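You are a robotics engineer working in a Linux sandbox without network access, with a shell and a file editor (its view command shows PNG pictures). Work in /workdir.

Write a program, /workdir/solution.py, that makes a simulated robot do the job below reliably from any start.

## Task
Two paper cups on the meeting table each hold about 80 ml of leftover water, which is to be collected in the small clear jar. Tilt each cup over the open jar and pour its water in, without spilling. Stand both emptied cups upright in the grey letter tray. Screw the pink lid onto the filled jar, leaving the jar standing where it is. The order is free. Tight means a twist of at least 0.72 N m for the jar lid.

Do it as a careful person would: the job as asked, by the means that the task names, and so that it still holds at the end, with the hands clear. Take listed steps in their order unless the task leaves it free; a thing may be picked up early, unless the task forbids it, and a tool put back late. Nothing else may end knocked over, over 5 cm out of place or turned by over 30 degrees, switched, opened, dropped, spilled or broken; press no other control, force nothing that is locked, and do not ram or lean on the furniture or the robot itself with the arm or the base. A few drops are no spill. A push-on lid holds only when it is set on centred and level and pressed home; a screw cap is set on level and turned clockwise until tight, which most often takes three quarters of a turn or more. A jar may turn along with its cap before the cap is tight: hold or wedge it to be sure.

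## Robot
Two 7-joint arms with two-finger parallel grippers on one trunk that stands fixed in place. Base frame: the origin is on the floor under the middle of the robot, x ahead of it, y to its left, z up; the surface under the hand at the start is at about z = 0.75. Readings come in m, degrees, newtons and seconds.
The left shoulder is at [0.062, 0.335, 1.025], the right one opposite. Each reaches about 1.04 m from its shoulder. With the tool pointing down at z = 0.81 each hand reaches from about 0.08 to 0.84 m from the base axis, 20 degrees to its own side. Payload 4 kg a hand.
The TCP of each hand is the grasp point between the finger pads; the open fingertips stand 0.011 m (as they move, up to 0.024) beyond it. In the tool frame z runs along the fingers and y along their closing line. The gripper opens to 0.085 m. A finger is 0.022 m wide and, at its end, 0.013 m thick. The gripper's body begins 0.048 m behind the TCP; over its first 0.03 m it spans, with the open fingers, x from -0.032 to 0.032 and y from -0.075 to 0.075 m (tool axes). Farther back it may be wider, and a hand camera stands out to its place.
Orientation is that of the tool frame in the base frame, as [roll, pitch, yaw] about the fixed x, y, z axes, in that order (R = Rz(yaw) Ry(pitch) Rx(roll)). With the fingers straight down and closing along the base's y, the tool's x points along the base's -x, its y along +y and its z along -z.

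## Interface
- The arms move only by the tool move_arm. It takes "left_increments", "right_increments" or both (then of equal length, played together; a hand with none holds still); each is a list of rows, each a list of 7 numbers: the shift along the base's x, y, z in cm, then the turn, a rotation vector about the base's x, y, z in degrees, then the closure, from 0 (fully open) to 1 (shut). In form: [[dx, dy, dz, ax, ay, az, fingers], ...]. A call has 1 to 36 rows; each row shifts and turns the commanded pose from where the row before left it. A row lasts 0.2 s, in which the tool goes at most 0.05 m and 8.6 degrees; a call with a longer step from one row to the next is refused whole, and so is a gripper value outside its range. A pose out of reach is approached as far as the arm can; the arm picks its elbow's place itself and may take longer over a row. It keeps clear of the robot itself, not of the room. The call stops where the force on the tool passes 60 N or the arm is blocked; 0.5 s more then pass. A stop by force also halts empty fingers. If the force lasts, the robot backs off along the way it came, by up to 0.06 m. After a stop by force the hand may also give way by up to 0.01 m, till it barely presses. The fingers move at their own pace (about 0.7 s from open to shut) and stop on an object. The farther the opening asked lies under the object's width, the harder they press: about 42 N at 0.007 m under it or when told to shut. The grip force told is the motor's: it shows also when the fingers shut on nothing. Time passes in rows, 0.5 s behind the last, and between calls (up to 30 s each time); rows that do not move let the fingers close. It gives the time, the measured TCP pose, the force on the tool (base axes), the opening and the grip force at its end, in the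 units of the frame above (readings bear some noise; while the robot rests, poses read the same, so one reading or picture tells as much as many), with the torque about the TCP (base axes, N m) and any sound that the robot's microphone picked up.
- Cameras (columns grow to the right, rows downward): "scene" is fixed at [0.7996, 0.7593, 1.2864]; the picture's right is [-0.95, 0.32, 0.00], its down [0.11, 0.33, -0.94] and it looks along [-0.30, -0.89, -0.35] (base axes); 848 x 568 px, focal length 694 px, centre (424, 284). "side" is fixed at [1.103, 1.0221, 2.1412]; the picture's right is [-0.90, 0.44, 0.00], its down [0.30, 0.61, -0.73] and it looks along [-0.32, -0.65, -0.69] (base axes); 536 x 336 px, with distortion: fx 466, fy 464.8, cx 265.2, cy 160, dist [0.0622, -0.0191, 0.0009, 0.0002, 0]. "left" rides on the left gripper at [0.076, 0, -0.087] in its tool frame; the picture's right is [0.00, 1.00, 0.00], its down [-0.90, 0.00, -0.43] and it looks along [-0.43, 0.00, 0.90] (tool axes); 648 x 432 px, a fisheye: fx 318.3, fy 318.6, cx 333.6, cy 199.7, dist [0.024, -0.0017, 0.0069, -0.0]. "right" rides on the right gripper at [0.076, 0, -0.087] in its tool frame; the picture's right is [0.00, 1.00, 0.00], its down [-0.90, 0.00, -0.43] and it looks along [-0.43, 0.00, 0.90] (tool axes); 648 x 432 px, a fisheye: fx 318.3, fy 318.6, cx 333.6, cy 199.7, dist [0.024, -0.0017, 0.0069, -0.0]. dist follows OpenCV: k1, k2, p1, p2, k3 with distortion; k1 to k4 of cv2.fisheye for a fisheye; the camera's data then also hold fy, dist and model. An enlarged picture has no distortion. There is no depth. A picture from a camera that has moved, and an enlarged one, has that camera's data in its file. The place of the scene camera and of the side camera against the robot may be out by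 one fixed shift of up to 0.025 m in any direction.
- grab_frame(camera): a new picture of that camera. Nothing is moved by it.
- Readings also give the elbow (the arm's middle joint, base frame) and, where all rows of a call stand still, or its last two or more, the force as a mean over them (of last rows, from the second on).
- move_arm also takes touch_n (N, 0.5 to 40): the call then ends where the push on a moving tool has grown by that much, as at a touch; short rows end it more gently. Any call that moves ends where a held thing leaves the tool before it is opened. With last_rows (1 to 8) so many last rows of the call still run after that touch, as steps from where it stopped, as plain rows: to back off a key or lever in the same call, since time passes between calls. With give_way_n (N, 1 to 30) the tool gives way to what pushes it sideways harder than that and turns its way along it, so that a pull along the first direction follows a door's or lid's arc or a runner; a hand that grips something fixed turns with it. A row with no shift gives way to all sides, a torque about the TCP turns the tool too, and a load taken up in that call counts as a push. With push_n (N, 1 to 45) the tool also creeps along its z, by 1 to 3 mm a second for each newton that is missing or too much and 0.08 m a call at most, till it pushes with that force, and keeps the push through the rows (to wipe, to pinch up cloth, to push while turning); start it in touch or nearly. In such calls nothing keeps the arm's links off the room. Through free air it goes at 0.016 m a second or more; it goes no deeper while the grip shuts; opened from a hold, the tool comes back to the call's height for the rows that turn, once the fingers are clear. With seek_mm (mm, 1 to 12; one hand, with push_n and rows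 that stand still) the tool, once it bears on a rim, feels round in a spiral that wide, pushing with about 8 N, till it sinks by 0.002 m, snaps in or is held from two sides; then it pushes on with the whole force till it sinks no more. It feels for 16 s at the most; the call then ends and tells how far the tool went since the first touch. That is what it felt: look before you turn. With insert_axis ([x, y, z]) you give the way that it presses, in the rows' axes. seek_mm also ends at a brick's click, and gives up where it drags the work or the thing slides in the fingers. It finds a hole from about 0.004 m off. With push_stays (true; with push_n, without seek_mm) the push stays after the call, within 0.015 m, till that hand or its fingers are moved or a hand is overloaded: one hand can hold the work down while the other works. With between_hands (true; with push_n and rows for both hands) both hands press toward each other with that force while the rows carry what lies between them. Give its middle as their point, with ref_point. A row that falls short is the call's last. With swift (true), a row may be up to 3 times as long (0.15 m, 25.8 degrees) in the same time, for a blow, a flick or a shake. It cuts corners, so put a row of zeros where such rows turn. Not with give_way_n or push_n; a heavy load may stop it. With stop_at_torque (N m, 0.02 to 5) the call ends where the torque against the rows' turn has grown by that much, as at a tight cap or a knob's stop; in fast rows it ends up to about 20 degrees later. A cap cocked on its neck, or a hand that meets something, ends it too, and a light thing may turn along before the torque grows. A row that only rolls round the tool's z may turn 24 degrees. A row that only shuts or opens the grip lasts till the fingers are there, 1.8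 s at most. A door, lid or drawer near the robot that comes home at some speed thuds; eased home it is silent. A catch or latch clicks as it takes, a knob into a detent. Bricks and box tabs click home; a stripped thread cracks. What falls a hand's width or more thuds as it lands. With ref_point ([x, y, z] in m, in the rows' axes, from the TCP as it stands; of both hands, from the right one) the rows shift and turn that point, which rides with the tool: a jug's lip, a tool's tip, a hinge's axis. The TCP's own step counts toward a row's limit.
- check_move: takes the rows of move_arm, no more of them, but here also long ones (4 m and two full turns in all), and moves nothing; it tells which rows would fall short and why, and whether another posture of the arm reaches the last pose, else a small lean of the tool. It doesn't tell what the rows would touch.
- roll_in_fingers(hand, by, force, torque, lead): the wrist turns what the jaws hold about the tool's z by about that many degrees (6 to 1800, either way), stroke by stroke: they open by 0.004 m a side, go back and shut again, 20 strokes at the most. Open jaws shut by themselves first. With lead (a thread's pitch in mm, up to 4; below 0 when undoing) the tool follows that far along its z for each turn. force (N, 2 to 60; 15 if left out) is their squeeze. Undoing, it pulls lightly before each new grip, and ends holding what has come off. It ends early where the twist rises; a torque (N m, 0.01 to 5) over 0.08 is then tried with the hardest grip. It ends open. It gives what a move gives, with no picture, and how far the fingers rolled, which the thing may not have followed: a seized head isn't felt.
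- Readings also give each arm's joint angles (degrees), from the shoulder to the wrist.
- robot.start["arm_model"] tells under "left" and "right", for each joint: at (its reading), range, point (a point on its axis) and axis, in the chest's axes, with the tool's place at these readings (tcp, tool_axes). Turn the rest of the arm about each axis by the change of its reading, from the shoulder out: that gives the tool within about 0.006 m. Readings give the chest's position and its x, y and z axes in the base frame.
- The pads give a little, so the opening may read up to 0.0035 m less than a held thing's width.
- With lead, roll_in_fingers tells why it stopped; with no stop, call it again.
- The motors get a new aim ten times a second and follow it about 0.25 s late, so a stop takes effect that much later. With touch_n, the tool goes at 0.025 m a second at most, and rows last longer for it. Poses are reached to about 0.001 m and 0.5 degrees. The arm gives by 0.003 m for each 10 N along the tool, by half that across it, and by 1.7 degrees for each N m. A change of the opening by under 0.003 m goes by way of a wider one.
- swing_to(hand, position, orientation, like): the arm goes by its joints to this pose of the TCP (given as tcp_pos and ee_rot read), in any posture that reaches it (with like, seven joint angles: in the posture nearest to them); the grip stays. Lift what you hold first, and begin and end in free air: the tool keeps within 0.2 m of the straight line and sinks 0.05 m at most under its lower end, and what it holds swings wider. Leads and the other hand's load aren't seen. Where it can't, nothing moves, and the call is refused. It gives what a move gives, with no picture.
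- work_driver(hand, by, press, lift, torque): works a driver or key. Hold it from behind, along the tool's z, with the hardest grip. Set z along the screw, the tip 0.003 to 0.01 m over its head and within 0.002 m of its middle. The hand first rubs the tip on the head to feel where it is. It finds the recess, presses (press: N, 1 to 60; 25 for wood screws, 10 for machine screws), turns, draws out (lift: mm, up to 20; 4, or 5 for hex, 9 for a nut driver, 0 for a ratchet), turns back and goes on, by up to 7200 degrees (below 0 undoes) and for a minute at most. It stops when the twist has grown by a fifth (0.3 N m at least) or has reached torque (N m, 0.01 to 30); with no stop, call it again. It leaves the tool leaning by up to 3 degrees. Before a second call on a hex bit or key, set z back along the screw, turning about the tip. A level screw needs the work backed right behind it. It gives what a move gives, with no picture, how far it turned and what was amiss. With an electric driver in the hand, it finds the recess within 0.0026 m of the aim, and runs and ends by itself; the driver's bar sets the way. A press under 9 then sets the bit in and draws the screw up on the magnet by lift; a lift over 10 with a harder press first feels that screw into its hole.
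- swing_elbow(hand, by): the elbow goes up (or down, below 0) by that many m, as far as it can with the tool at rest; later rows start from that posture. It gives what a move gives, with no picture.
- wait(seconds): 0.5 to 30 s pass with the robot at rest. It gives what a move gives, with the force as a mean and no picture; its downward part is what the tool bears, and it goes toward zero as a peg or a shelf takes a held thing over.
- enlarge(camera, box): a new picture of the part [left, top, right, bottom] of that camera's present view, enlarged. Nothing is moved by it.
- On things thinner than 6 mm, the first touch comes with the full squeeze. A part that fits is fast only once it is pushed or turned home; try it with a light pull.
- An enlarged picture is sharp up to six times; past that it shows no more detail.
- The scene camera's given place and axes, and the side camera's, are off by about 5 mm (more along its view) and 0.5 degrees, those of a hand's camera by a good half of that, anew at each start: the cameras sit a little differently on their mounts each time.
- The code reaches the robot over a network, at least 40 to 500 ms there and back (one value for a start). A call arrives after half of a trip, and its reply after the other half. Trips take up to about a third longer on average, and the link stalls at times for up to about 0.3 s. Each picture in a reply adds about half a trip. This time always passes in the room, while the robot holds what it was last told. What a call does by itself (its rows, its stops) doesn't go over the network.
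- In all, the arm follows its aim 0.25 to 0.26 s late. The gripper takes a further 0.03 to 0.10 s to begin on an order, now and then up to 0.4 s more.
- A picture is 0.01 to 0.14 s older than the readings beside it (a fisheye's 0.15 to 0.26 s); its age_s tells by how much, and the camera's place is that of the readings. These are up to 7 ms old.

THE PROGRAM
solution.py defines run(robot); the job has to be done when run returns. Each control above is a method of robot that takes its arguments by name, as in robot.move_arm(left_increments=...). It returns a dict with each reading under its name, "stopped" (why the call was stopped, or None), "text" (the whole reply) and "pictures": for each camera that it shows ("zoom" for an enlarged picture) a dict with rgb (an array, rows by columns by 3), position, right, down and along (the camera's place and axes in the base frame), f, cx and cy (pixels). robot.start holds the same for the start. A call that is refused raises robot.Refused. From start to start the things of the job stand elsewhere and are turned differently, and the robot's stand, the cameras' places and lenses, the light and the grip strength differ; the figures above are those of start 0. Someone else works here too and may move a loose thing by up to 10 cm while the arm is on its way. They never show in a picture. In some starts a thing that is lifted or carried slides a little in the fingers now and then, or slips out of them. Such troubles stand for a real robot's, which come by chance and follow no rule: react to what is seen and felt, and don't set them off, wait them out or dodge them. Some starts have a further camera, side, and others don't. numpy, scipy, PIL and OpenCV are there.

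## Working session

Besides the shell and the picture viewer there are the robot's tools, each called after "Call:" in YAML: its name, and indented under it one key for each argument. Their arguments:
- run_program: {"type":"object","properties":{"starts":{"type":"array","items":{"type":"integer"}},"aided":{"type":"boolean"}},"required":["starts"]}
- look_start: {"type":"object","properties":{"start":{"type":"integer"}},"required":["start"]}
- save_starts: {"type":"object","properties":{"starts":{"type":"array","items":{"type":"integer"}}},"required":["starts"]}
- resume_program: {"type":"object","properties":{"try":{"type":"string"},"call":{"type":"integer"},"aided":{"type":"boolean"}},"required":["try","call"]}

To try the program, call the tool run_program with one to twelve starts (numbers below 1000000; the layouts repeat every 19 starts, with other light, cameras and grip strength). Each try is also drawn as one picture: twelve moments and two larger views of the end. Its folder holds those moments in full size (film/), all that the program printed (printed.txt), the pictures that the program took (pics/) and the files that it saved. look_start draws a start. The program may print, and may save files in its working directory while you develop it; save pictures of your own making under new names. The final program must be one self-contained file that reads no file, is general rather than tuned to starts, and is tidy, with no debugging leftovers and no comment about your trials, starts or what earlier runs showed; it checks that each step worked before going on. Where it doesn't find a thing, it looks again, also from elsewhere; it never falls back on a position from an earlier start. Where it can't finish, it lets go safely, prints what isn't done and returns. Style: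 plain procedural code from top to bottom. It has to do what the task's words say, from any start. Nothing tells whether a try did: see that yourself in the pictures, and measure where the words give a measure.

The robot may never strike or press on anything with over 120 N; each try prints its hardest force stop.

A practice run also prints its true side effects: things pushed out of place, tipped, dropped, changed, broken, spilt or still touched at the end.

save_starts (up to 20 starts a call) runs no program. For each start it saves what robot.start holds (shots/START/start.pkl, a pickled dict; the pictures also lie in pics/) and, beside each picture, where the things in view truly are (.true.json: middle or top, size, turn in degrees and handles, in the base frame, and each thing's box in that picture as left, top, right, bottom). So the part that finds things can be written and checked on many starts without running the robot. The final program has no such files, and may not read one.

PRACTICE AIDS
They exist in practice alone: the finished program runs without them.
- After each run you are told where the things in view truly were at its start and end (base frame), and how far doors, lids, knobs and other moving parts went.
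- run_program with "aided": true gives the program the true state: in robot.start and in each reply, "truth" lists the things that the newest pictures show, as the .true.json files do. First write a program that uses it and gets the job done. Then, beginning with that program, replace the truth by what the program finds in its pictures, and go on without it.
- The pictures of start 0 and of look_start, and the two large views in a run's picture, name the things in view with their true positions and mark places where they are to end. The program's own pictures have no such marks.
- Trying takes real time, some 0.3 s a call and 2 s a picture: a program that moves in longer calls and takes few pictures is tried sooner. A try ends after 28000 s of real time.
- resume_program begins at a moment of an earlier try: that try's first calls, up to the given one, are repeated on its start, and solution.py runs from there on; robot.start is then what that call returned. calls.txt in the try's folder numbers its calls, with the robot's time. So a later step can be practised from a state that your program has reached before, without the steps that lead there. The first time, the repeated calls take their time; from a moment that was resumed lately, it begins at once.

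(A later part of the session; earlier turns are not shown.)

```bash
cd /workdir && cat src/40_find.py src/50_plan.py
```

```text
# ---------------------------------------------------------------- finding things
# Each *_fit says, from about 0 to 1, how well a view shows the thing with its foot at each of some points.

def cup_fit(view, feet, width):
    """A white rim over a tan sleeve with a dark band."""
    facing = bearing(view["position"] - feet)

    def girth(height, start, stop, count=8):
        return arc(feet + height * UP, CUP_FOOT + CUP_TAPER * height, facing, start, stop, count)

    sleeve = np.stack([girth(SLEEVE[0], -55, 55), girth(SLEEVE[1], 60, -60)], 1)
    band = np.stack([girth(BAND[0], 55, -55), girth(BAND[1], -55, 55)], 1)
    rim = arc(feet + CUP_HEIGHT * UP, CUP_RIM, facing, 0, 345, 24)
    return (0.5 * steps(view, "tan", sleeve, width, 0.08).mean((1, 2))
            + 0.2 * steps(view, "tan", band, width, 0.08).mean((1, 2)) + 0.3 * edges(view, rim, width, 0.3).mean(1))


def jar_fit(view, feet, width):
    """A thin pink ring round the neck."""
    return ridges(view, "pink", arc(feet + RING_HEIGHT * UP, RING_RADIUS, 0, 0, 350, 36), width + 0.003, 0.03).mean(1)


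def lid_fit(view, feet, width):
    """A level pink disc, whose outline is its lower edge where the side faces the camera, else its upper one."""
    low = arc(feet, LID_RADIUS, 0, 0, 350, 36)
    facing = ((low - feet[:, None]) * (view["position"] - low)).sum(-1) > 0
    lower, upper = steps(view, "pink", np.stack([low, low + LID_HEIGHT * UP]), width, 0.1)
    return np.where(facing, lower, upper).mean(1)


def capped_fit(view, feet, width):
    """The jar with the lid on it."""
    return lid_fit(view, feet + (LID_SEATED - 0.002) * UP, width)


def tray_fit(view, trays, width):
    """A grey box with a gap in its front, for rows of x, y, yaw."""
    low, high = (line(corners[:, [1, 2, 3, 5]], corners[:, [2, 3, 4, 0]], 14)[:, :, 1:-1]
                 for corners in (tray_outline(trays, TRAY_INSET), tray_outline(trays) + TRAY_WALL * UP))
    outward = np.cross(low[:, :, -1] - low[:, :, 0], high[:, :, 0] - low[:, :, 0])
    lower = ((outward * (view["position"] - low[:, :, 0])).sum(-1) > 0) | [False, False, False, True]
    outline = steps(view, "grey", np.where(lower[..., None, None], low, high), width, 0.5).mean((1, 2))
    return 0.7 * outline + edges(view, high, width, 0.4).mean(2) @ [0.12, 0.12, 0.12, -0.12]


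def together(fit, views, rows, width):
    """The best fit in any of the views, where a far view counts less than a near one."""
    distances = [length(at(rows, 0) - view["position"]) for view in views]
    return np.max([fit(view, rows, width) * (1.1 - 0.3 * d) for view, d in zip(views, distances)], 0)


def showing(views, feature, height, spread, level, spots):
    """The spots that have a feature of at least this level within some pixels, in any view."""
    kernel, points = np.ones((spread, spread), np.uint8), at(spots, height)
    values = [sample(cv2.dilate(cv2.blur(view[feature], (2, 2)), kernel), project(view, points)) for view in views]
    return spots[np.nan_to_num(values).max(0) > level]


def find_round(fit, views, spots, step, height=0.0):
    """Where among the spots a round thing that stands at this height is seen best, and its fit."""
    def score(xy, width):
        return together(fit, views, at(xy, height), width)

    if not len(spots):
        return np.zeros(2), 0.0
    rough = spots[score(spots, step).argmax()]
    best = climb(score, rough + square(4 * step, step / 3), [step / 3] * 2, 0.6 * step, rounds=4)[0]
    return best, score(best[None], 0.5 * step)[0]


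def find_tray(views, spots, yaws, last=None):
    """The tray's x, y and yaw, and its fit. What the views leave open stays as it last was."""
    def score(rows, width):
        change = 0 if last is None else length((rows - last) * [1, 1, 0.003])
        return together(tray_fit, views, rows, width) - np.minimum(2 * change, 0.06)

    trays = np.array([[*spot, yaw] for spot in spots for yaw in yaws])
    starts = trays[np.argsort(-score(trays, 0.015))[:4]]
    return max((climb(score, start[None], [0.015, 0.015, 6], 0.012) for start in starts), key=lambda found: found[1])


def tray_near(view, last):
    return find_tray([view], last[:2] + square(0.12, 0.02), last[2] + np.arange(-30, 31, 10), last)


def find_table_edge(views, thing):
    """The table's near edge, as the azimuth of the way onto the table and the edge's distance from the base."""
    def score(lines, width):
        ahead, left = heading(lines[:, 0]), heading(lines[:, 0] + 90)
        middle = at(ahead * lines[:, 1:] + left * (left @ thing)[:, None], 0)
        edge = line(middle + 0.7 * left, middle - 0.7 * left, 50)
        behind = ahead @ thing > lines[:, 1]
        return behind * sum(steps(view, "light", edge, width, 0.6).mean(1) for view in views)

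    return climb(score, grid(np.arange(-70, 71, 2), np.arange(0.05, 0.9, 0.015)), [2, 0.015], 0.02)[0]


def oval(middle, axis, side, radius, squeeze, half=176):
    """Points of a ring that is squeezed by so much from either side, to this many degrees from its back."""
    a = np.radians(np.arange(-half, half + 1, 8))[:, None]
    return (middle[..., None, :] - (radius - squeeze) * np.sin(a) * side[..., None, :]
            + radius * np.cos(a) * np.cross(side, axis)[..., None, :])


def find_held_cup(view, expected, squeeze):
    """The middle of a held cup's rim and the cup's axis in the tool frame, near the expected ones, and the fit."""
    side, upright = view["axes"][:, 1], view["axes"] @ expected[1]
    ahead, pinch = np.cross(upright, side), view["tcp"] + view["axes"] @ expected[0] - (CUP_HEIGHT - CUP_GRIP) * upright
    heights = np.array([SLEEVE[1], BAND[1], BAND[0], SLEEVE[0]])[:, None]

    def placed(rows):
        axis = upright * np.cos(np.radians(rows[:, 3:])) + ahead * np.sin(np.radians(rows[:, 3:]))
        return pinch + rows[:, :2] @ [ahead, side] + (CUP_HEIGHT - CUP_GRIP + rows[:, 2:3]) * axis, axis

    def score(rows, width):
        middle, axis = placed(rows)
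        rim = oval(middle - 0.0015 * axis, axis, side, CUP_RIM, squeeze)
        girths = oval(middle[:, None] - (CUP_HEIGHT - heights) * axis[:, None], axis[:, None], side,
                      CUP_FOOT + CUP_TAPER * heights[:, None], squeeze, 64)
        return (0.6 * ridges(view, "rough", rim, width + 0.0035, 0.4).mean(1) - np.abs(rows) @ [3, 0, 0, 0.001]
                + steps(view, "tan", girths, width, 0.08).mean(2) @ [0.26, -0.12, 0.12, -0.1])

    near = grid(np.linspace(-0.006, 0.018, 9), [0], np.linspace(-0.04, 0.05, 46), np.linspace(-20, 28, 13))
    best, fit = climb(score, near, [0.003, 0.001, 0.002, 3], 0.002)
    middle, axis = placed(best[None])
    return np.concatenate([middle - view["tcp"], axis]) @ view["axes"], fit


def tipped_axis(cups, height):
    """A point on the axis of tipped cups, and that axis, for rows of x, y, the mouth's azimuth and the tilt."""
    sin, cos = np.sin(np.radians(cups[..., 3:])), np.cos(np.radians(cups[..., 3:]))
    axis = sin * heading(cups[..., 2]) + cos * UP
    return at(cups, TRAY_FLOOR / 2) + (CUP_FOOT * sin + CUP_GRIP * cos) * UP + (height - CUP_GRIP) * axis, axis


def tipped_fit(view, cups, width):
    """A cup that lies or leans: the edges of its sleeve and band, the sleeve's flanks, and its rim."""
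    heights = np.array([SLEEVE[1], BAND[1], BAND[0], SLEEVE[0], 0.08, 0.068, 0.038, 0.027, CUP_HEIGHT])[:, None]
    middles, axis = tipped_axis(cups[:, None], heights)
    side = unit(np.cross(axis, view["position"] - middles))
    girths = oval(middles, axis, side, CUP_FOOT + CUP_TAPER * heights[:, None], 0, 88)
    flanks = np.stack([girths[:, 4:8, -1], girths[:, 7:3:-1, 0]], 1)
    return (steps(view, "tan", girths[:, :4, 3:-3:2], width, 0.08).mean(2) @ [0.2, -0.12, 0.12, -0.16]
            + 0.25 * steps(view, "tan", flanks, width, 0.08).mean((1, 2))
            + 0.15 * edges(view, girths[:, 8, ::2], width, 0.3).mean(1))


def find_tipped(views, spots):
    """A tipped cup's x, y, azimuth and tilt, and its fit. Its two ends look much alike, so all ways round are tried."""
    def score(rows, width):
        return together(tipped_fit, views, rows, width) - ((rows[:, 3] < 30) | (rows[:, 3] > CUP_LYING))

    def best_toward(azimuth):
        cups = [[*spot, azimuth + turn, tilt] for spot in spots for turn in (-20, 0, 20) for tilt in (45, CUP_LYING)]
        return climb(score, np.array(cups), [0.012, 0.012, 15, 15], 0.008)

    if not len(spots):
        return np.zeros(4), 0.0
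    return max(map(best_toward, range(-150, 180, 60)), key=lambda found: found[1])


def find_lid(view, guess):
    """The middle of a level lid's lower edge, near a guess, and the fit."""
    near = guess + grid(*[np.linspace(-0.016, 0.016, 9)] * 2, np.linspace(-0.012, 0.028, 11))
    return climb(lambda feet, width: lid_fit(view, feet, width), near, [0.004] * 3, 0.003, rounds=8)


def hollow_side_up(view, foot):
    """Whether a lid shows a rim that is brighter than the wall inside it."""
    rings = [arc(foot + LID_HEIGHT * UP, radius, 0, 0, 350, 36) for radius in np.linspace(0.02, 0.032, 25)]
    light = sample(view["light"], project(view, np.array(rings)))
    return np.median((light - np.minimum.accumulate(light))[10:].max(0)) > 0.32


# ---------------------------------------------------------------- planning

def arm_links(hand, pose):
    """The wrist from the shoulder, and the directions of the upper arm and the forearm with the elbow up."""
    wrist = pose[..., :3] - HAND_LENGTH * frames(pose)[..., 2] - SHOULDER[hand]
    out, span = unit(wrist), length(wrist)[..., None]
    along = (UPPER_ARM ** 2 - FOREARM ** 2 + span ** 2) / (2 * span)
    elbow = along * out + np.sqrt((UPPER_ARM ** 2 - along ** 2).clip(1e-6)) * unit(UP - out * out[..., 2:])
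    return wrist, unit(elbow), unit(wrist - elbow)


def wrist_angles(pose, upper, fore):
    """The wrist's joint angles. It is bent down for steep poses and up for flat ones, which keeps it off its limits."""
    hinge = unit(np.cross(upper, fore))
    m = np.stack([np.cross(hinge, fore), hinge, fore], -2) @ frames(pose) * [-1, -1, 1]
    side = np.where(pose[..., 4] > 60, 1, -1)
    return np.degrees([np.arctan2(side * m[..., 1, 2], side * m[..., 0, 2]), side * np.arccos(m[..., 2, 2].clip(-1, 1)),
                       np.arctan2(side * m[..., 2, 1], -side * m[..., 2, 0])])


def joint_angles(hand, pose, present):
    """The joint angles for a pose with the elbow up. A nearly straight wrist bends the nearer way."""
    wrist, upper, fore = arm_links(hand, pose)
    angles = np.array([bearing(wrist), np.degrees(np.arctan2(upper @ heading(bearing(wrist)), upper[2])), 0,
                       np.degrees(np.arccos(upper @ fore)), *wrist_angles(pose, upper, fore)])
    angles *= [-1, 1, 1, 1, 1, 1, 1] if hand == "left" else [1, 1, -1, 1, -1, 1, -1]
    flipped = angles * [1, 1, 1, 1, 1, -1, 1] - np.sign(angles) * [0, 0, 0, 0, 180, 0, 180]
    return flipped if abs(angles[5]) < 25 and length(flipped - present) < length(angles - present) else angles


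def hand_balls(pose, gap, load=0.0):
    """Middles and radii of balls that fill the fingers, the hand with its fittings, the wrist and a load."""
    y = gap / 2
    paired = np.array([[0, y + 0.005, 0.002, 0.011], [0, y + 0.008, -0.025, 0.014], [0, y + 0.012, -0.05, 0.02],
                       [0, y + 0.012, -0.08, 0.02], [-0.05, 0.015, -0.094, 0.006], [-0.05, 0.015, -0.124, 0.006],
                       [0.058, 0.025, -0.16, 0.025]])
    single = [[0, 0, -0.078, 0.032], [0, 0, -0.12, 0.04], [0, 0, -0.18, 0.046], [0, 0, -0.245, 0.046],
              [0, 0, -0.31, 0.06], [-0.04, 0, -0.101, 0.016], [0.086, 0, -0.094, 0.02], [0, 0, 0, load]]
    balls = np.concatenate([paired, paired * [1, -1, 1, 1], single])
    return pose[..., None, :3] + balls[:, :3] @ np.swapaxes(frames(pose), -1, -2), balls[:, 3]


def clear_of(balls, start, stop, radius, height):
    """The least distance of balls from a wall along a line on the table; with no length, from a round thing."""
    middles, radii = balls
    offset, run = middles[..., :2] - start[:2], stop[:2] - start[:2]
    share = (offset @ run / (run @ run + 1e-12)).clip(0, 1)
    beside = length(offset - share[..., None] * run) - radius
    return (np.hypot(beside.clip(0), (middles[..., 2] - TABLE - height).clip(0)) - radii).min(-1)


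def among(thing, things):
    return any(thing is other for other in things)


def loose_things(job):
    """The things that are neither in a hand nor, like the lid in the end, on another one."""
    things = [job.jar, *job.cups, job.tray] + ([] if job.capped else [job.lid])
    return [thing for thing in things if not among(thing, job.held.values())]


def round_things(job, besides):
    return [thing for thing in loose_things(job) if thing.at is not None and not among(thing, (job.tray, *besides))]


def clearance(job, balls, besides):
    """The least distance of balls from the things, and from the chairs that may stand behind the table's edge."""
    behind, left = heading(job.edge[0]) * (job.edge[1] - 0.35), heading(job.edge[0] + 90)
    walls = [(behind - 2 * left, behind + 2 * left, 0.1, 0.22)]
    walls += [(thing.at, thing.at, thing.radius, thing.height) for thing in round_things(job, besides)]
    if job.tray.at is not None:
        outline = tray_outline(job.tray.at)
        walls += [(a, b, 0.002, TRAY_WALL) for a, b in zip(outline, outline[1:])]
    return np.min([clear_of(balls, *wall) for wall in walls], 0)


def crowding(room):
    return np.where(room > 0.002, 3 * np.exp(-room.clip(0) / 0.012), np.inf)


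def strain(hand, pose):
    """How near poses come to the arm's limits; infinite beyond them."""
    wrist, upper, fore = arm_links(hand, pose)
    span, (first, bend, last) = length(wrist), np.abs(wrist_angles(pose, upper, fore))
    twist = np.maximum(first, last) * np.minimum(bend / 30, 1)
    possible = (span > 0.27) & (span < 0.724) & (bend < 108) & (wrist[..., 0] > 0.08)
    return np.where(possible, ((span - 0.52) / 0.2) ** 4 + (bend / 100) ** 4 + (twist / 150) ** 8, np.inf)


def effort(job, hand, plans, gap, besides=(), load=0.0):
    """How awkward each plan is for an arm; infinite where it is out of reach or touches something."""
    askew = np.abs(plans[:, 0, 3] - bearing(plans[:, -1] - poses(SHOULDER[hand], 0, 0)))
    efforts = strain(hand, plans).max(1) + (askew / 90) ** 2
    possible = np.isfinite(efforts)
    balls = hand_balls(line(plans[possible, :-1], plans[possible, 1:], 4), gap, load)
    efforts[possible] += crowding(clearance(job, balls, besides).min((1, 2)))
    return efforts


def azimuths(hand, spot, most):
    return bearing(at(spot, 0) - SHOULDER[hand]) + np.arange(-most, most + 1, 6.0)


def grip_poses(job, thing, azimuth):
    """The poses of the fingers round a cup or the jar."""
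    height, pitch, ahead = thing.grip
    return poses(at(thing.at, height + floor_height(job, thing.at)) - ahead * heading(azimuth), azimuth, pitch)


def grip_plans(job, hand, thing):
    """Plans to come down behind a cup or the jar and put the open fingers round it, and their efforts."""
    grip = grip_poses(job, thing, azimuths(hand, thing.at, 120))
    before = shifted(grip, 0.08, 0.03)
    plans = np.stack([raised(before), before, grip], 1)
    besides = [thing, job.lid] if thing is job.jar else [thing]
    return plans, effort(job, hand, plans, FULL_GAP, besides) + strain(hand, raised(grip))


def upright_hold():
    """The middle of the rim and the axis of a cup just gripped, in the tool frame."""
    return np.array([[CUP_AHEAD, 0, CUP_HEIGHT - CUP_GRIP], UP]) @ frames(poses(np.zeros(3), 0, CUP_PITCH))


def upright_pitch(hold):
    """The hand's pitch at which a held cup is upright."""
    return np.degrees(np.arctan2(-hold[1, 2], hold[1, 0]))


def pour_poses(jar, azimuth, side, hold):
    """The poses that roll a held cup to one side with its lip over the jar's mouth."""
    rise = hold[1, 2] ** 2
    roll = np.degrees(np.arccos(((np.cos(np.radians(POUR[:, 0])) - rise) / (1 - rise)).clip(-1, 1)))
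    pose = poses(np.zeros(3), np.asarray(azimuth)[..., None], upright_pitch(hold), side * roll)
    middle, axis = frames(pose) @ hold[0], frames(pose) @ hold[1]
    lip = middle + CUP_RIM * unit(axis * axis[..., 2:] - UP)
    pose[..., :3] = at(jar, JAR_HEIGHT) - POUR[:, 1:2] * heading(bearing(axis)) + POUR[:, 2:] * UP - lip
    return pose


def pour_plans(job, hand, cup, hold):
    plans = np.concatenate([pour_poses(job.jar.at, azimuths(hand, job.jar.at, 90), side, hold) for side in (1, -1)])
    plans = np.concatenate([unrolled(raised(plans[:, :1])), plans], 1)
    return plans, effort(job, hand, plans, CUP_GAP, [cup, job.jar], load=0.06)


def stand_poses(spots, azimuth, lean, hold):
    """The poses at which a held cup, leaning away from the hand, stands on spots with the far edge of its foot."""
    pose = poses(spots + CUP_FOOT * heading(azimuth), azimuth, upright_pitch(hold) + lean)
    pose[..., :3] -= frames(pose) @ (hold[0] - CUP_HEIGHT * hold[1] + CUP_FOOT * unit(np.cross(hold[1], [0, 1, 0])))
    return pose


def hover_poses(stand):
    """The poses down to which a cup is kept upright on its way to standing."""
    return poses(stand[..., :3] + 0.04 * UP, stand[..., 3], np.minimum(stand[..., 4], CUP_PITCH))


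def stand_plans(job, hand, cup, hold, spots):
    """Plans to stand a held cup on one of the spots and draw the hand back, their efforts and their spots."""
    number, turns, leans = grid(np.arange(len(spots)), azimuths(hand, spots.mean(0), 84)[::2], CUP_LEANS).T
    spots = spots[number.astype(int)]
    stand = stand_poses(spots, turns, leans, hold)
    hover, free = hover_poses(stand), at_height(stand, spots[:, 2:] - TABLE + CUP_FREE)
    away = shifted(free, 0.075, 0.035)
    plans = np.stack([raised(hover), hover, stand, free, away, raised(away)], 1)
    middles, radii = hand_balls(stand, FULL_GAP)
    room = np.min([(middles[..., 2] - radii).min(1) - spots[:, 2] + 0.01,
                   *(length(spots[:, :2] - other.at) - 2 * CUP_RIM for other in round_things(job, [cup]))], 0)
    return plans, effort(job, hand, plans, FULL_GAP, [cup]) + crowding(room) + 0.04 * leans, spots


def tray_plans(job, hand, cup, hold):
    inside = grid(np.linspace(-0.07, 0.07, 8), np.linspace(-0.115, 0.115, 13))
    plans, efforts, spots = stand_plans(job, hand, cup, hold, on_tray(job.tray.at, inside) + TRAY_FLOOR * UP)
    return plans, efforts + crowding(-beside_tray(job, spots[:, :2]) - CUP_RIM), spots


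def table_plans(job, hand, cup, hold, near):
    """Plans to stand a held cup on the table beside its way to the jar, the nearer to a point the better."""
    spots = (line(cup.at, cup.at if job.jar.at is None else job.jar.at, 8)[:, None] + square(0.06, 0.06)).reshape(-1, 2)
    plans, efforts, spots = stand_plans(job, hand, cup, hold, at(spots, 0))
    room = np.minimum(spots @ heading(job.edge[0]) - job.edge[1] - 0.05, beside_tray(job, spots[:, :2]) - CUP_RIM)
    return plans, efforts + crowding(room) + length(spots[:, :2] - near) / 0.08, spots


def tipped_plans(job, hand):
    """Plans to put the open fingers round the tipped cup, best so steeply that it can be stood up, and their efforts."""
    azimuth, tilt = job.tipped.at[2:]
    turns, flatter = grid(np.linspace(-20, 20, 5), np.arange(0, 71, 10)).T
    spots = tipped_axis(job.tipped.at, np.where(flatter > 20, CUP_LOW_GRIP, CUP_GRIP)[:, None])[0]
    grip = poses(spots - 0.003 * UP, azimuth + turns, np.maximum(tilt - flatter, 0) + CUP_PITCH)
    before = drawn_back(grip, 0.07)
    plans = np.stack([raised(before), before, grip], 1)
    awkward = (turns / 15) ** 2 + 0.03 * flatter + 6 * (flatter > 20)
    return plans, effort(job, hand, plans, FULL_GAP) + strain(hand, raised(grip)) + awkward


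def lay_plans(job, hand, pitch):
    """Plans to lay a held cup on the table where it can then be gripped from straight above, and their efforts."""
    spots = job.jar.at + square(0.24, 0.04)
    spots = spots[(spots @ heading(job.edge[0])[:2] > job.edge[1] + 0.1) & (beside_tray(job, spots) > 0)]
    number, turns = grid(np.arange(len(spots)), azimuths(hand, job.jar.at, 90)[::3]).T
    spots = at(spots[number.astype(int)], CUP_FOOT + CUP_TAPER * CUP_LOW_GRIP)
    lay = poses(spots, turns, pitch)
    plans = np.stack([raised(lay), lay, drawn_back(lay, 0.05)], 1)
    later = np.min([strain(taker, raised(poses(spots, turns, 85))) for taker in HANDS], 0)
    return plans, effort(job, hand, plans, FULL_GAP, load=0.1) + later


def beside_tray(job, spots):
    """How far spots lie outside the tray's wall; below 0 inside it."""
    if job.tray.at is None:
        return np.full(spots.shape[:-1], np.inf)
    sides = heading(job.tray.at[2] + np.array([0, 90]))[:, :2]
    return (np.abs((spots - job.tray.at[:2]) @ sides.T) - TRAY_HALF).max(-1)


def floor_height(job, spot):
    return TRAY_FLOOR if beside_tray(job, spot) < 0 else 0.0


def stored(job, cup):
    """Whether a cup has been emptied and stands in the tray."""
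    standing = cup.at is not None and not among(cup, job.held.values())
    return standing and not cup.full and beside_tray(job, cup.at) < 0.01 - CUP_FOOT


def room_for_next(job, cup, spots):
    """For each spot of a cup in the tray, the least effort with which the other cup can then be stood there."""
    later = [other for other in job.cups if other is not cup and other.at is not None and not stored(job, other)]
    if not later:
        return 0.0
    first = best_hand(job, later[0])
    options = [tray_plans(job, hand, later[0], upright_hold()) for hand in (first, OTHER[first])]
    plans, efforts, places = (np.concatenate(parts) for parts in zip(*options))
    efforts[len(efforts) // 2:] += 5
    possible = np.isfinite(efforts)
    balls = hand_balls(plans[possible, 3:5], FULL_GAP)
    distinct, which = np.unique(spots, axis=0, return_inverse=True)
    rooms = [np.minimum(clear_of(balls, spot, spot, CUP_RIM, CUP_HEIGHT).min(1),
                        length(places[possible] - spot) - 2 * CUP_RIM) for spot in distinct]
    return (efforts[possible] + crowding(np.array(rooms))).min(1, initial=30)[which.ravel()]


def best_hand(job, cup):
    """The hand that can grip a cup and do most of what is left to do with it."""
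    def burden(hand):
        grip = grip_plans(job, hand, cup)[1].min()
        pour = pour_plans(job, hand, cup, upright_hold())[1].min(initial=40) if cup.full else 0
        return grip + pour + tray_plans(job, hand, cup, upright_hold())[1].min(initial=20) + 3 * cup.tries[hand]

    return min(HANDS, key=burden)


def grip_height(pitch):
    """How high the TCP is over the foot of a gripped lid; the corners of leaning fingers hang lower."""
    return LID_GRIP + 0.008 * np.cos(np.radians(pitch))


def lid_plans(job, hand, pitch):
    """Plans to come down on the lid, and their efforts."""
    spot = at(job.lid.at, grip_height(pitch) + floor_height(job, job.lid.at))
    grip = poses(spot, azimuths(hand, job.lid.at, 120), pitch)
    plans = np.stack([raised(grip, LID_TRAVEL), grip], 1)
    return plans, effort(job, hand, plans, FULL_GAP, [job.lid])


def turn_poses(spot, height, turns, pitch, offset):
    """Poses at these azimuths that keep a point of the tool frame over a spot, at a height."""
    pose = poses(at(spot, height), turns, pitch)
    pose[..., :3] -= frames(pose) @ offset
    return pose


def stroke(job, hand, pitch, holder_pose):
    """The azimuths, in clockwise order, of the longest turn that a hand can make on the jar's lid."""
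    turns = azimuths(hand, job.jar.at, 150)[::-1]
    pose = turn_poses(job.jar.at, LID_SEATED + LID_GRIP, turns, pitch, np.zeros(3))
    (ours, our_radii), (theirs, their_radii) = hand_balls(pose, LID_LOOSE), hand_balls(holder_pose, 2 * JAR_RADIUS)
    room = (length(ours[:, :, None] - theirs) - our_radii[:, None] - their_radii).min((1, 2))
    free = np.isfinite(strain(hand, pose) + strain(hand, shifted(pose, up=0.05))) & (room > 0)
    runs = np.split(turns, np.flatnonzero(~free))
    return max((run[np.isin(run, turns[free])] for run in runs), key=len)


def best_for_lid(job):
    """The hand, and its pitch, that can pick the lid up and make long strokes while the other one holds the jar."""
    def burden(option):
        hand, pitch = option
        plans, efforts = grip_plans(job, OTHER[hand], job.jar)
        steps = min(len(stroke(job, hand, pitch, plans[efforts.argmin(), -1])), 25) - 4
        pick = 0 if job.capped else lid_plans(job, hand, pitch)[1].min()
        return efforts.min() + pick + 40 / max(steps, 0.1) + 0.04 * (90 - pitch) + job.lid.tries.count(option)

    return min(((hand, pitch) for hand in HANDS for pitch in LID_PITCHES), key=burden)
```

```bash
cd /workdir && cat src/60_move.py src/70_look.py
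```

```text
# ---------------------------------------------------------------- moving

def need(condition, trouble):
    if not condition:
        raise RuntimeError(trouble)


def attempt(job, step, *arguments):
    """Do a step. Gives whether it worked, and says so if it didn't."""
    try:
        step(job, *arguments)
    except Exception as trouble:
        print("Trouble:", trouble)
        return False
    return True


def measured(job, hand):
    """The TCP and the tool's axes, as last read."""
    turn = Rotation.from_euler("xyz", job.now[hand + "_ee_rot"], degrees=True)
    return np.array(job.now[hand + "_tcp_pos"]), turn.as_matrix()


def gripping(job, hand):
    return job.now[hand + "_gripper_force"] > 1.0 and job.now[hand + "_finger_gap"] > 0.05


def rows_for(job, hand, path):
    """The increments that lead from what a hand was last told through a path of poses."""
    points, axes = np.vstack([job.aim[hand][0], path[:, :3]]), np.concatenate([[job.aim[hand][1]], frames(path)])
    turns = Rotation.from_matrix(axes[1:] @ np.swapaxes(axes[:-1], 1, 2)).as_rotvec(degrees=True)
    rows = np.c_[100 * np.diff(points, axis=0), turns, np.full(len(path), 1 - job.gap[hand] / FULL_GAP)]
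    return {hand + "_increments": rows.tolist()}


def divided(start, plan, speed, spin):
    """A plan cut into steps of at most this many metres and degrees."""
    path = [start]
    for goal in np.reshape(plan, (-1, 6)):
        change = goal - path[-1]
        count = int(np.ceil(max(length(change[:3]) / speed, np.abs(change[3:]).sum() / spin, 1e-3)))
        path.extend(line(path[-1], goal, count + 1)[1:])


def note_arrival(job, hand, path):
    """Keep track of where a hand is after a path. Gives why it stopped short, or None, and the pose's number."""
    tcp, axes = measured(job, hand)
    turns = Rotation.from_matrix(axes @ np.swapaxes(frames(path), 1, 2)).as_rotvec(degrees=True)
    miss = length(path[:, :3] - tcp) + 0.002 * length(turns)
    trouble = job.now["stopped"] or ("out of reach" if miss[-1] > 0.02 else None)
    if trouble or "out of reach" in job.now["text"]:
        nearest = miss.argmin()
        job.pose[hand], job.aim[hand] = np.r_[tcp, path[nearest, 3:] + [turns[nearest, 2], 0, 0]], (tcp, axes)
    else:
        job.pose[hand], job.aim[hand] = path[-1], (path[-1, :3], frames(path[-1]))
    return trouble, miss.argmin() if trouble else len(path) - 1


def try_move(job, hand, plan, speed=0.035, spin=7.0, **options):
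    """Follow a plan and come to rest. Gives why the arm stopped short, or None."""
    path = divided(job.pose[hand], plan, speed, spin)
    path = np.vstack([path, path[-1]])
    while len(path):
        part = np.array_split(path, (len(path) + 35) // 36)[0]
        job.now = job.robot.move_arm(**rows_for(job, hand, part), **options)
        trouble, reached = note_arrival(job, hand, part)
        if trouble and not ("left the tool" in trouble and gripping(job, hand)):
            return trouble
        path = path[reached + 1:]
    return None


def move(job, hand, plan, **pace):
    trouble = try_move(job, hand, plan, **pace)
    need(not trouble, f"the {hand} arm stopped: {trouble}")


def set_gap(job, hand, gap):
    job.gap[hand] = gap
    job.now = job.robot.move_arm(**{hand + "_increments": [[0.0] * 6 + [1 - gap / FULL_GAP]] * 3})


def swing(job, hand, pose):
    """Go to a pose by the joints, into the posture with the elbow up. Gives whether it could be done."""
    like = joint_angles(hand, pose, job.now[hand + "_joint angles"])
    turn = Rotation.from_matrix(frames(pose)).as_euler("xyz", degrees=True)
    try:
        job.now = job.robot.swing_to(hand=hand, position=pose[:3].tolist(), orientation=turn.tolist(),
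                                     like=like.tolist())
    except job.robot.Refused:
        return False
    return not note_arrival(job, hand, pose[None])[0]


def wrist_pose(hand, wrist, inward, pitch):
    """The pose with the wrist so far ahead of, outside and above the shoulder, and the fingers turned inward."""
    pose = poses(SHOULDER[hand] + np.multiply(wrist, [1, SIDE[hand], 1]), -inward * SIDE[hand], pitch)
    pose[:3] += HAND_LENGTH * frames(pose)[:, 2]
    return pose


def route(hand, start, goal, stage):
    """Poses round the shoulder, so many degrees apart. From flat to steep the wrist straightens high in front."""
    if (start[4] > 60) != (goal[4] > 60):
        first, last = (wrist_pose(hand, [0.4, 0.05, 0.25], 0, 70 if pose[4] > 60 else 5) for pose in (start, goal))
        return [*route(hand, start, first, stage), last, *route(hand, last, goal, stage)]
    ends = np.array([start, goal])
    count = int(np.ceil(np.abs((goal - start) * [140, 140, 140, 1, 1, 1]).max() / stage - 0.01)) + 1
    wrists = (ends[:, :3] - HAND_LENGTH * frames(ends)[..., 2] - SHOULDER[hand])[:, :2]
    way = line(start, goal, count)
    wrist = np.linspace(*length(wrists), count)[:, None] * heading(np.linspace(*bearing(wrists), count))
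    way[:, :2] = (SHOULDER[hand] + wrist + HAND_LENGTH * frames(way)[..., 2])[:, :2]
    return way[1:]


def travel(job, hand, goal, height=TRAVEL):
    """Go up, over all things and down to a pose. The way over goes by the joints, which keeps the elbow up."""
    if job.pose[hand][2] < TABLE + height - 0.002:
        top = raised(job.pose[hand], height)
        move(job, hand, [top, unrolled(top)], speed=0.025)
    for pose in route(hand, job.pose[hand], raised(goal, height), 22 if hand in job.held else 50):
        if not swing(job, hand, pose):
            move(job, hand, pose)
    if goal[2] < TABLE + height - 0.002:
        move(job, hand, goal, speed=0.025)


def park(job, hand, glance=GLANCES[0]):
    """Bring a hand high up at its own side, from where its camera overlooks the table."""
    travel(job, hand, wrist_pose(hand, [0.15, 0.26, 0.36], *glance))


def in_reach(job, hand, plan):
    path = divided(job.pose[hand], plan, 0.02, 5)
    path = path[np.linspace(0, len(path) - 1, min(len(path), 36)).round().astype(int)]
    return "fall short" not in job.robot.check_move(**rows_for(job, hand, path))["text"]


def choose(job, hand, plans, efforts, height=TRAVEL):
    """Go to the beginning of the easiest plan that the arm can follow, and give its number."""
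    efforts = efforts.copy()
    for _ in range(8):
        best = efforts.argmin()
        if not np.isfinite(efforts[best]):
            break
        travel(job, hand, plans[best, 0], height)
        if in_reach(job, hand, plans[best]):
            return best
        efforts += 3 * np.exp(-length(plans[:, -1, 3:] - plans[best, -1, 3:]) / 20)
        efforts[best] = np.inf
    raise RuntimeError(f"the {hand} arm finds no way")


# ---------------------------------------------------------------- looking

def look(job, hand):
    """A new view from a hand's camera, placed by the hand's reading and by where the view shows the pads."""
    view = with_features(job.robot.grab_frame(camera=hand)["pictures"][hand])
    if job.gap[hand] == FULL_GAP and job.mount[hand][1] < 0.55:
        job.mount[hand] = max(job.mount[hand], camera_place(view), key=lambda found: found[1])
    tcp, axes = measured(job, hand)
    view.update(tcp=tcp, axes=axes, position=tcp + axes @ job.mount[hand][0])
    if among(job.held.get(hand), job.cups):
        middle, axis = upright_hold() @ axes.T
        outline = project(view, oval(tcp + middle, axis, axes[:, 1], CUP_RIM + 0.004, 0))
        cv2.fillConvexPoly(view["grey"], cv2.convexHull(outline.astype(np.int32)), np.nan)
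    return view


def unclaimed(job, thing, spots):
    """The spots at which no other cup is known to stand."""
    for other in round_things(job, [thing, job.jar, job.lid]):
        spots = spots[length(spots - other.at) > 0.06]
    return spots


def search_table(job, thing, views):
    """Where on the whole table the views show a thing best, and the fit."""
    spots = square(1.1, thing.step) + [0.3, 0.1]
    spots = spots[(spots @ heading(job.edge[0])[:2] > job.edge[1]) & (length(spots) < 1.35)]
    if thing is job.tray:
        patches = at(spots[:, None] + square(0.08, 0.04), 0)
        grey = np.nan_to_num([sample(view["grey"], project(view, patches)).mean(1) for view in views]).max(0)
        return find_tray(views, spots[np.argsort(-grey)[:120]], np.arange(0, 360, 12))
    spots = unclaimed(job, thing, spots)
    if thing is job.tipped:
        return find_tipped(views[-2:], showing(views[-2:], *thing.sign, spots))
    return find_round(thing.fit, views, showing(views, *thing.sign, spots), thing.step)


def survey(job, wanted, least=1, enough=all):
    """Look over the table from the free hands, from ever new angles, until the wanted things are found."""
    views, free = [], [hand for hand in HANDS if hand not in job.held]
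    for count, glance in enumerate(GLANCES, 1):
        for hand in free:
            park(job, hand, glance)
            views.append(look(job, hand))
        for thing in wanted:
            if thing.at is None and count >= least:
                place, fit = search_table(job, thing, views)
                thing.at = place if fit > thing.sure else None
                if thing is job.jar and thing.at is not None and not job.edge[1]:
                    job.edge = find_table_edge(views, at(place, 0))
        if enough(thing.at is not None for thing in wanted):
            break
    for hand in free:
        park(job, hand)


def locate(job, *things):
    """Search for those of the things that are missing."""
    if any(thing.at is None for thing in things):
        survey(job, things)
    for thing in things:
        need(thing.at is not None, f"the {thing.name} is nowhere to be seen")


def track(job, thing, view):
    """Look for a thing round its last place and bring that up to date. Gives whether the view shows it."""
    if thing is job.tray:
        place, fit = tray_near(view, thing.at)
    else:
        spots = unclaimed(job, thing, thing.at + square(0.12, 0.006))
        place, fit = find_round(thing.fit, [view], spots, 0.006, floor_height(job, thing.at))
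    moved, near = length((place - thing.at)[:2]) > 0.025, length(at(place, 0) - view["position"]) < 0.45
    seen = fit > thing.sure * (1 if moved else 0.55)
    if seen and (moved or near and thing is not job.tray):
        thing.at = place
        job.inspected &= thing is not job.tray
    return seen


def as_planned(job, hand, *targets):
    """Look at all things again, and search for a target that is gone. Gives whether nothing has moved."""
    things = [thing for thing in loose_things(job) if thing.at is not None]
    before = [thing.at for thing in things]
    own, other = look(job, hand), look(job, OTHER[hand])
    unseen = [thing for thing in things if not (track(job, thing, own) or track(job, thing, other))]
    gone = [thing for thing in unseen if among(thing, targets)]
    for thing in gone:
        thing.at = None
    locate(job, *gone)
    return not gone and all(length((thing.at - old)[:2]) < (0.012 if among(thing, targets) else 0.025)
                            for thing, old in zip(things, before))


def stays(job, hand, thing):
    """Look at a thing from close by. Gives whether it is still about where it was."""
    old = thing.at
    return track(job, thing, look(job, hand)) and length(thing.at - old) < 0.012


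def tipped_stays(job, hand):
    """Look at the tipped cup from close by. Gives whether it lies about as it seemed to."""
    old = job.tipped.at
    place, fit = find_tipped([look(job, hand)], old[:2] + square(0.06, 0.01))
    need(fit > 0.8 * job.tipped.sure, "the tipped cup isn't where it was")
    job.tipped.at = place
    return length(place[:2] - old[:2]) < 0.015 and length(place[2:] - old[2:]) < 15


def inspect_tray(job, hand):
    """Find the tray's exact place from close by, while no held cup blocks the view."""
    spot = at(job.tray.at, TRAVEL)
    plans = shifted(poses(spot, azimuths(hand, spot, 90), 20), 0.2)[:, None].repeat(2, 1)
    efforts = effort(job, hand, plans, FULL_GAP)
    if np.isfinite(efforts.min()):
        travel(job, hand, plans[efforts.argmin(), 0])
        place, fit = tray_near(look(job, hand), job.tray.at)
        if fit > 0.55 * job.tray.sure:
            job.tray.at, job.inspected = place, True
```

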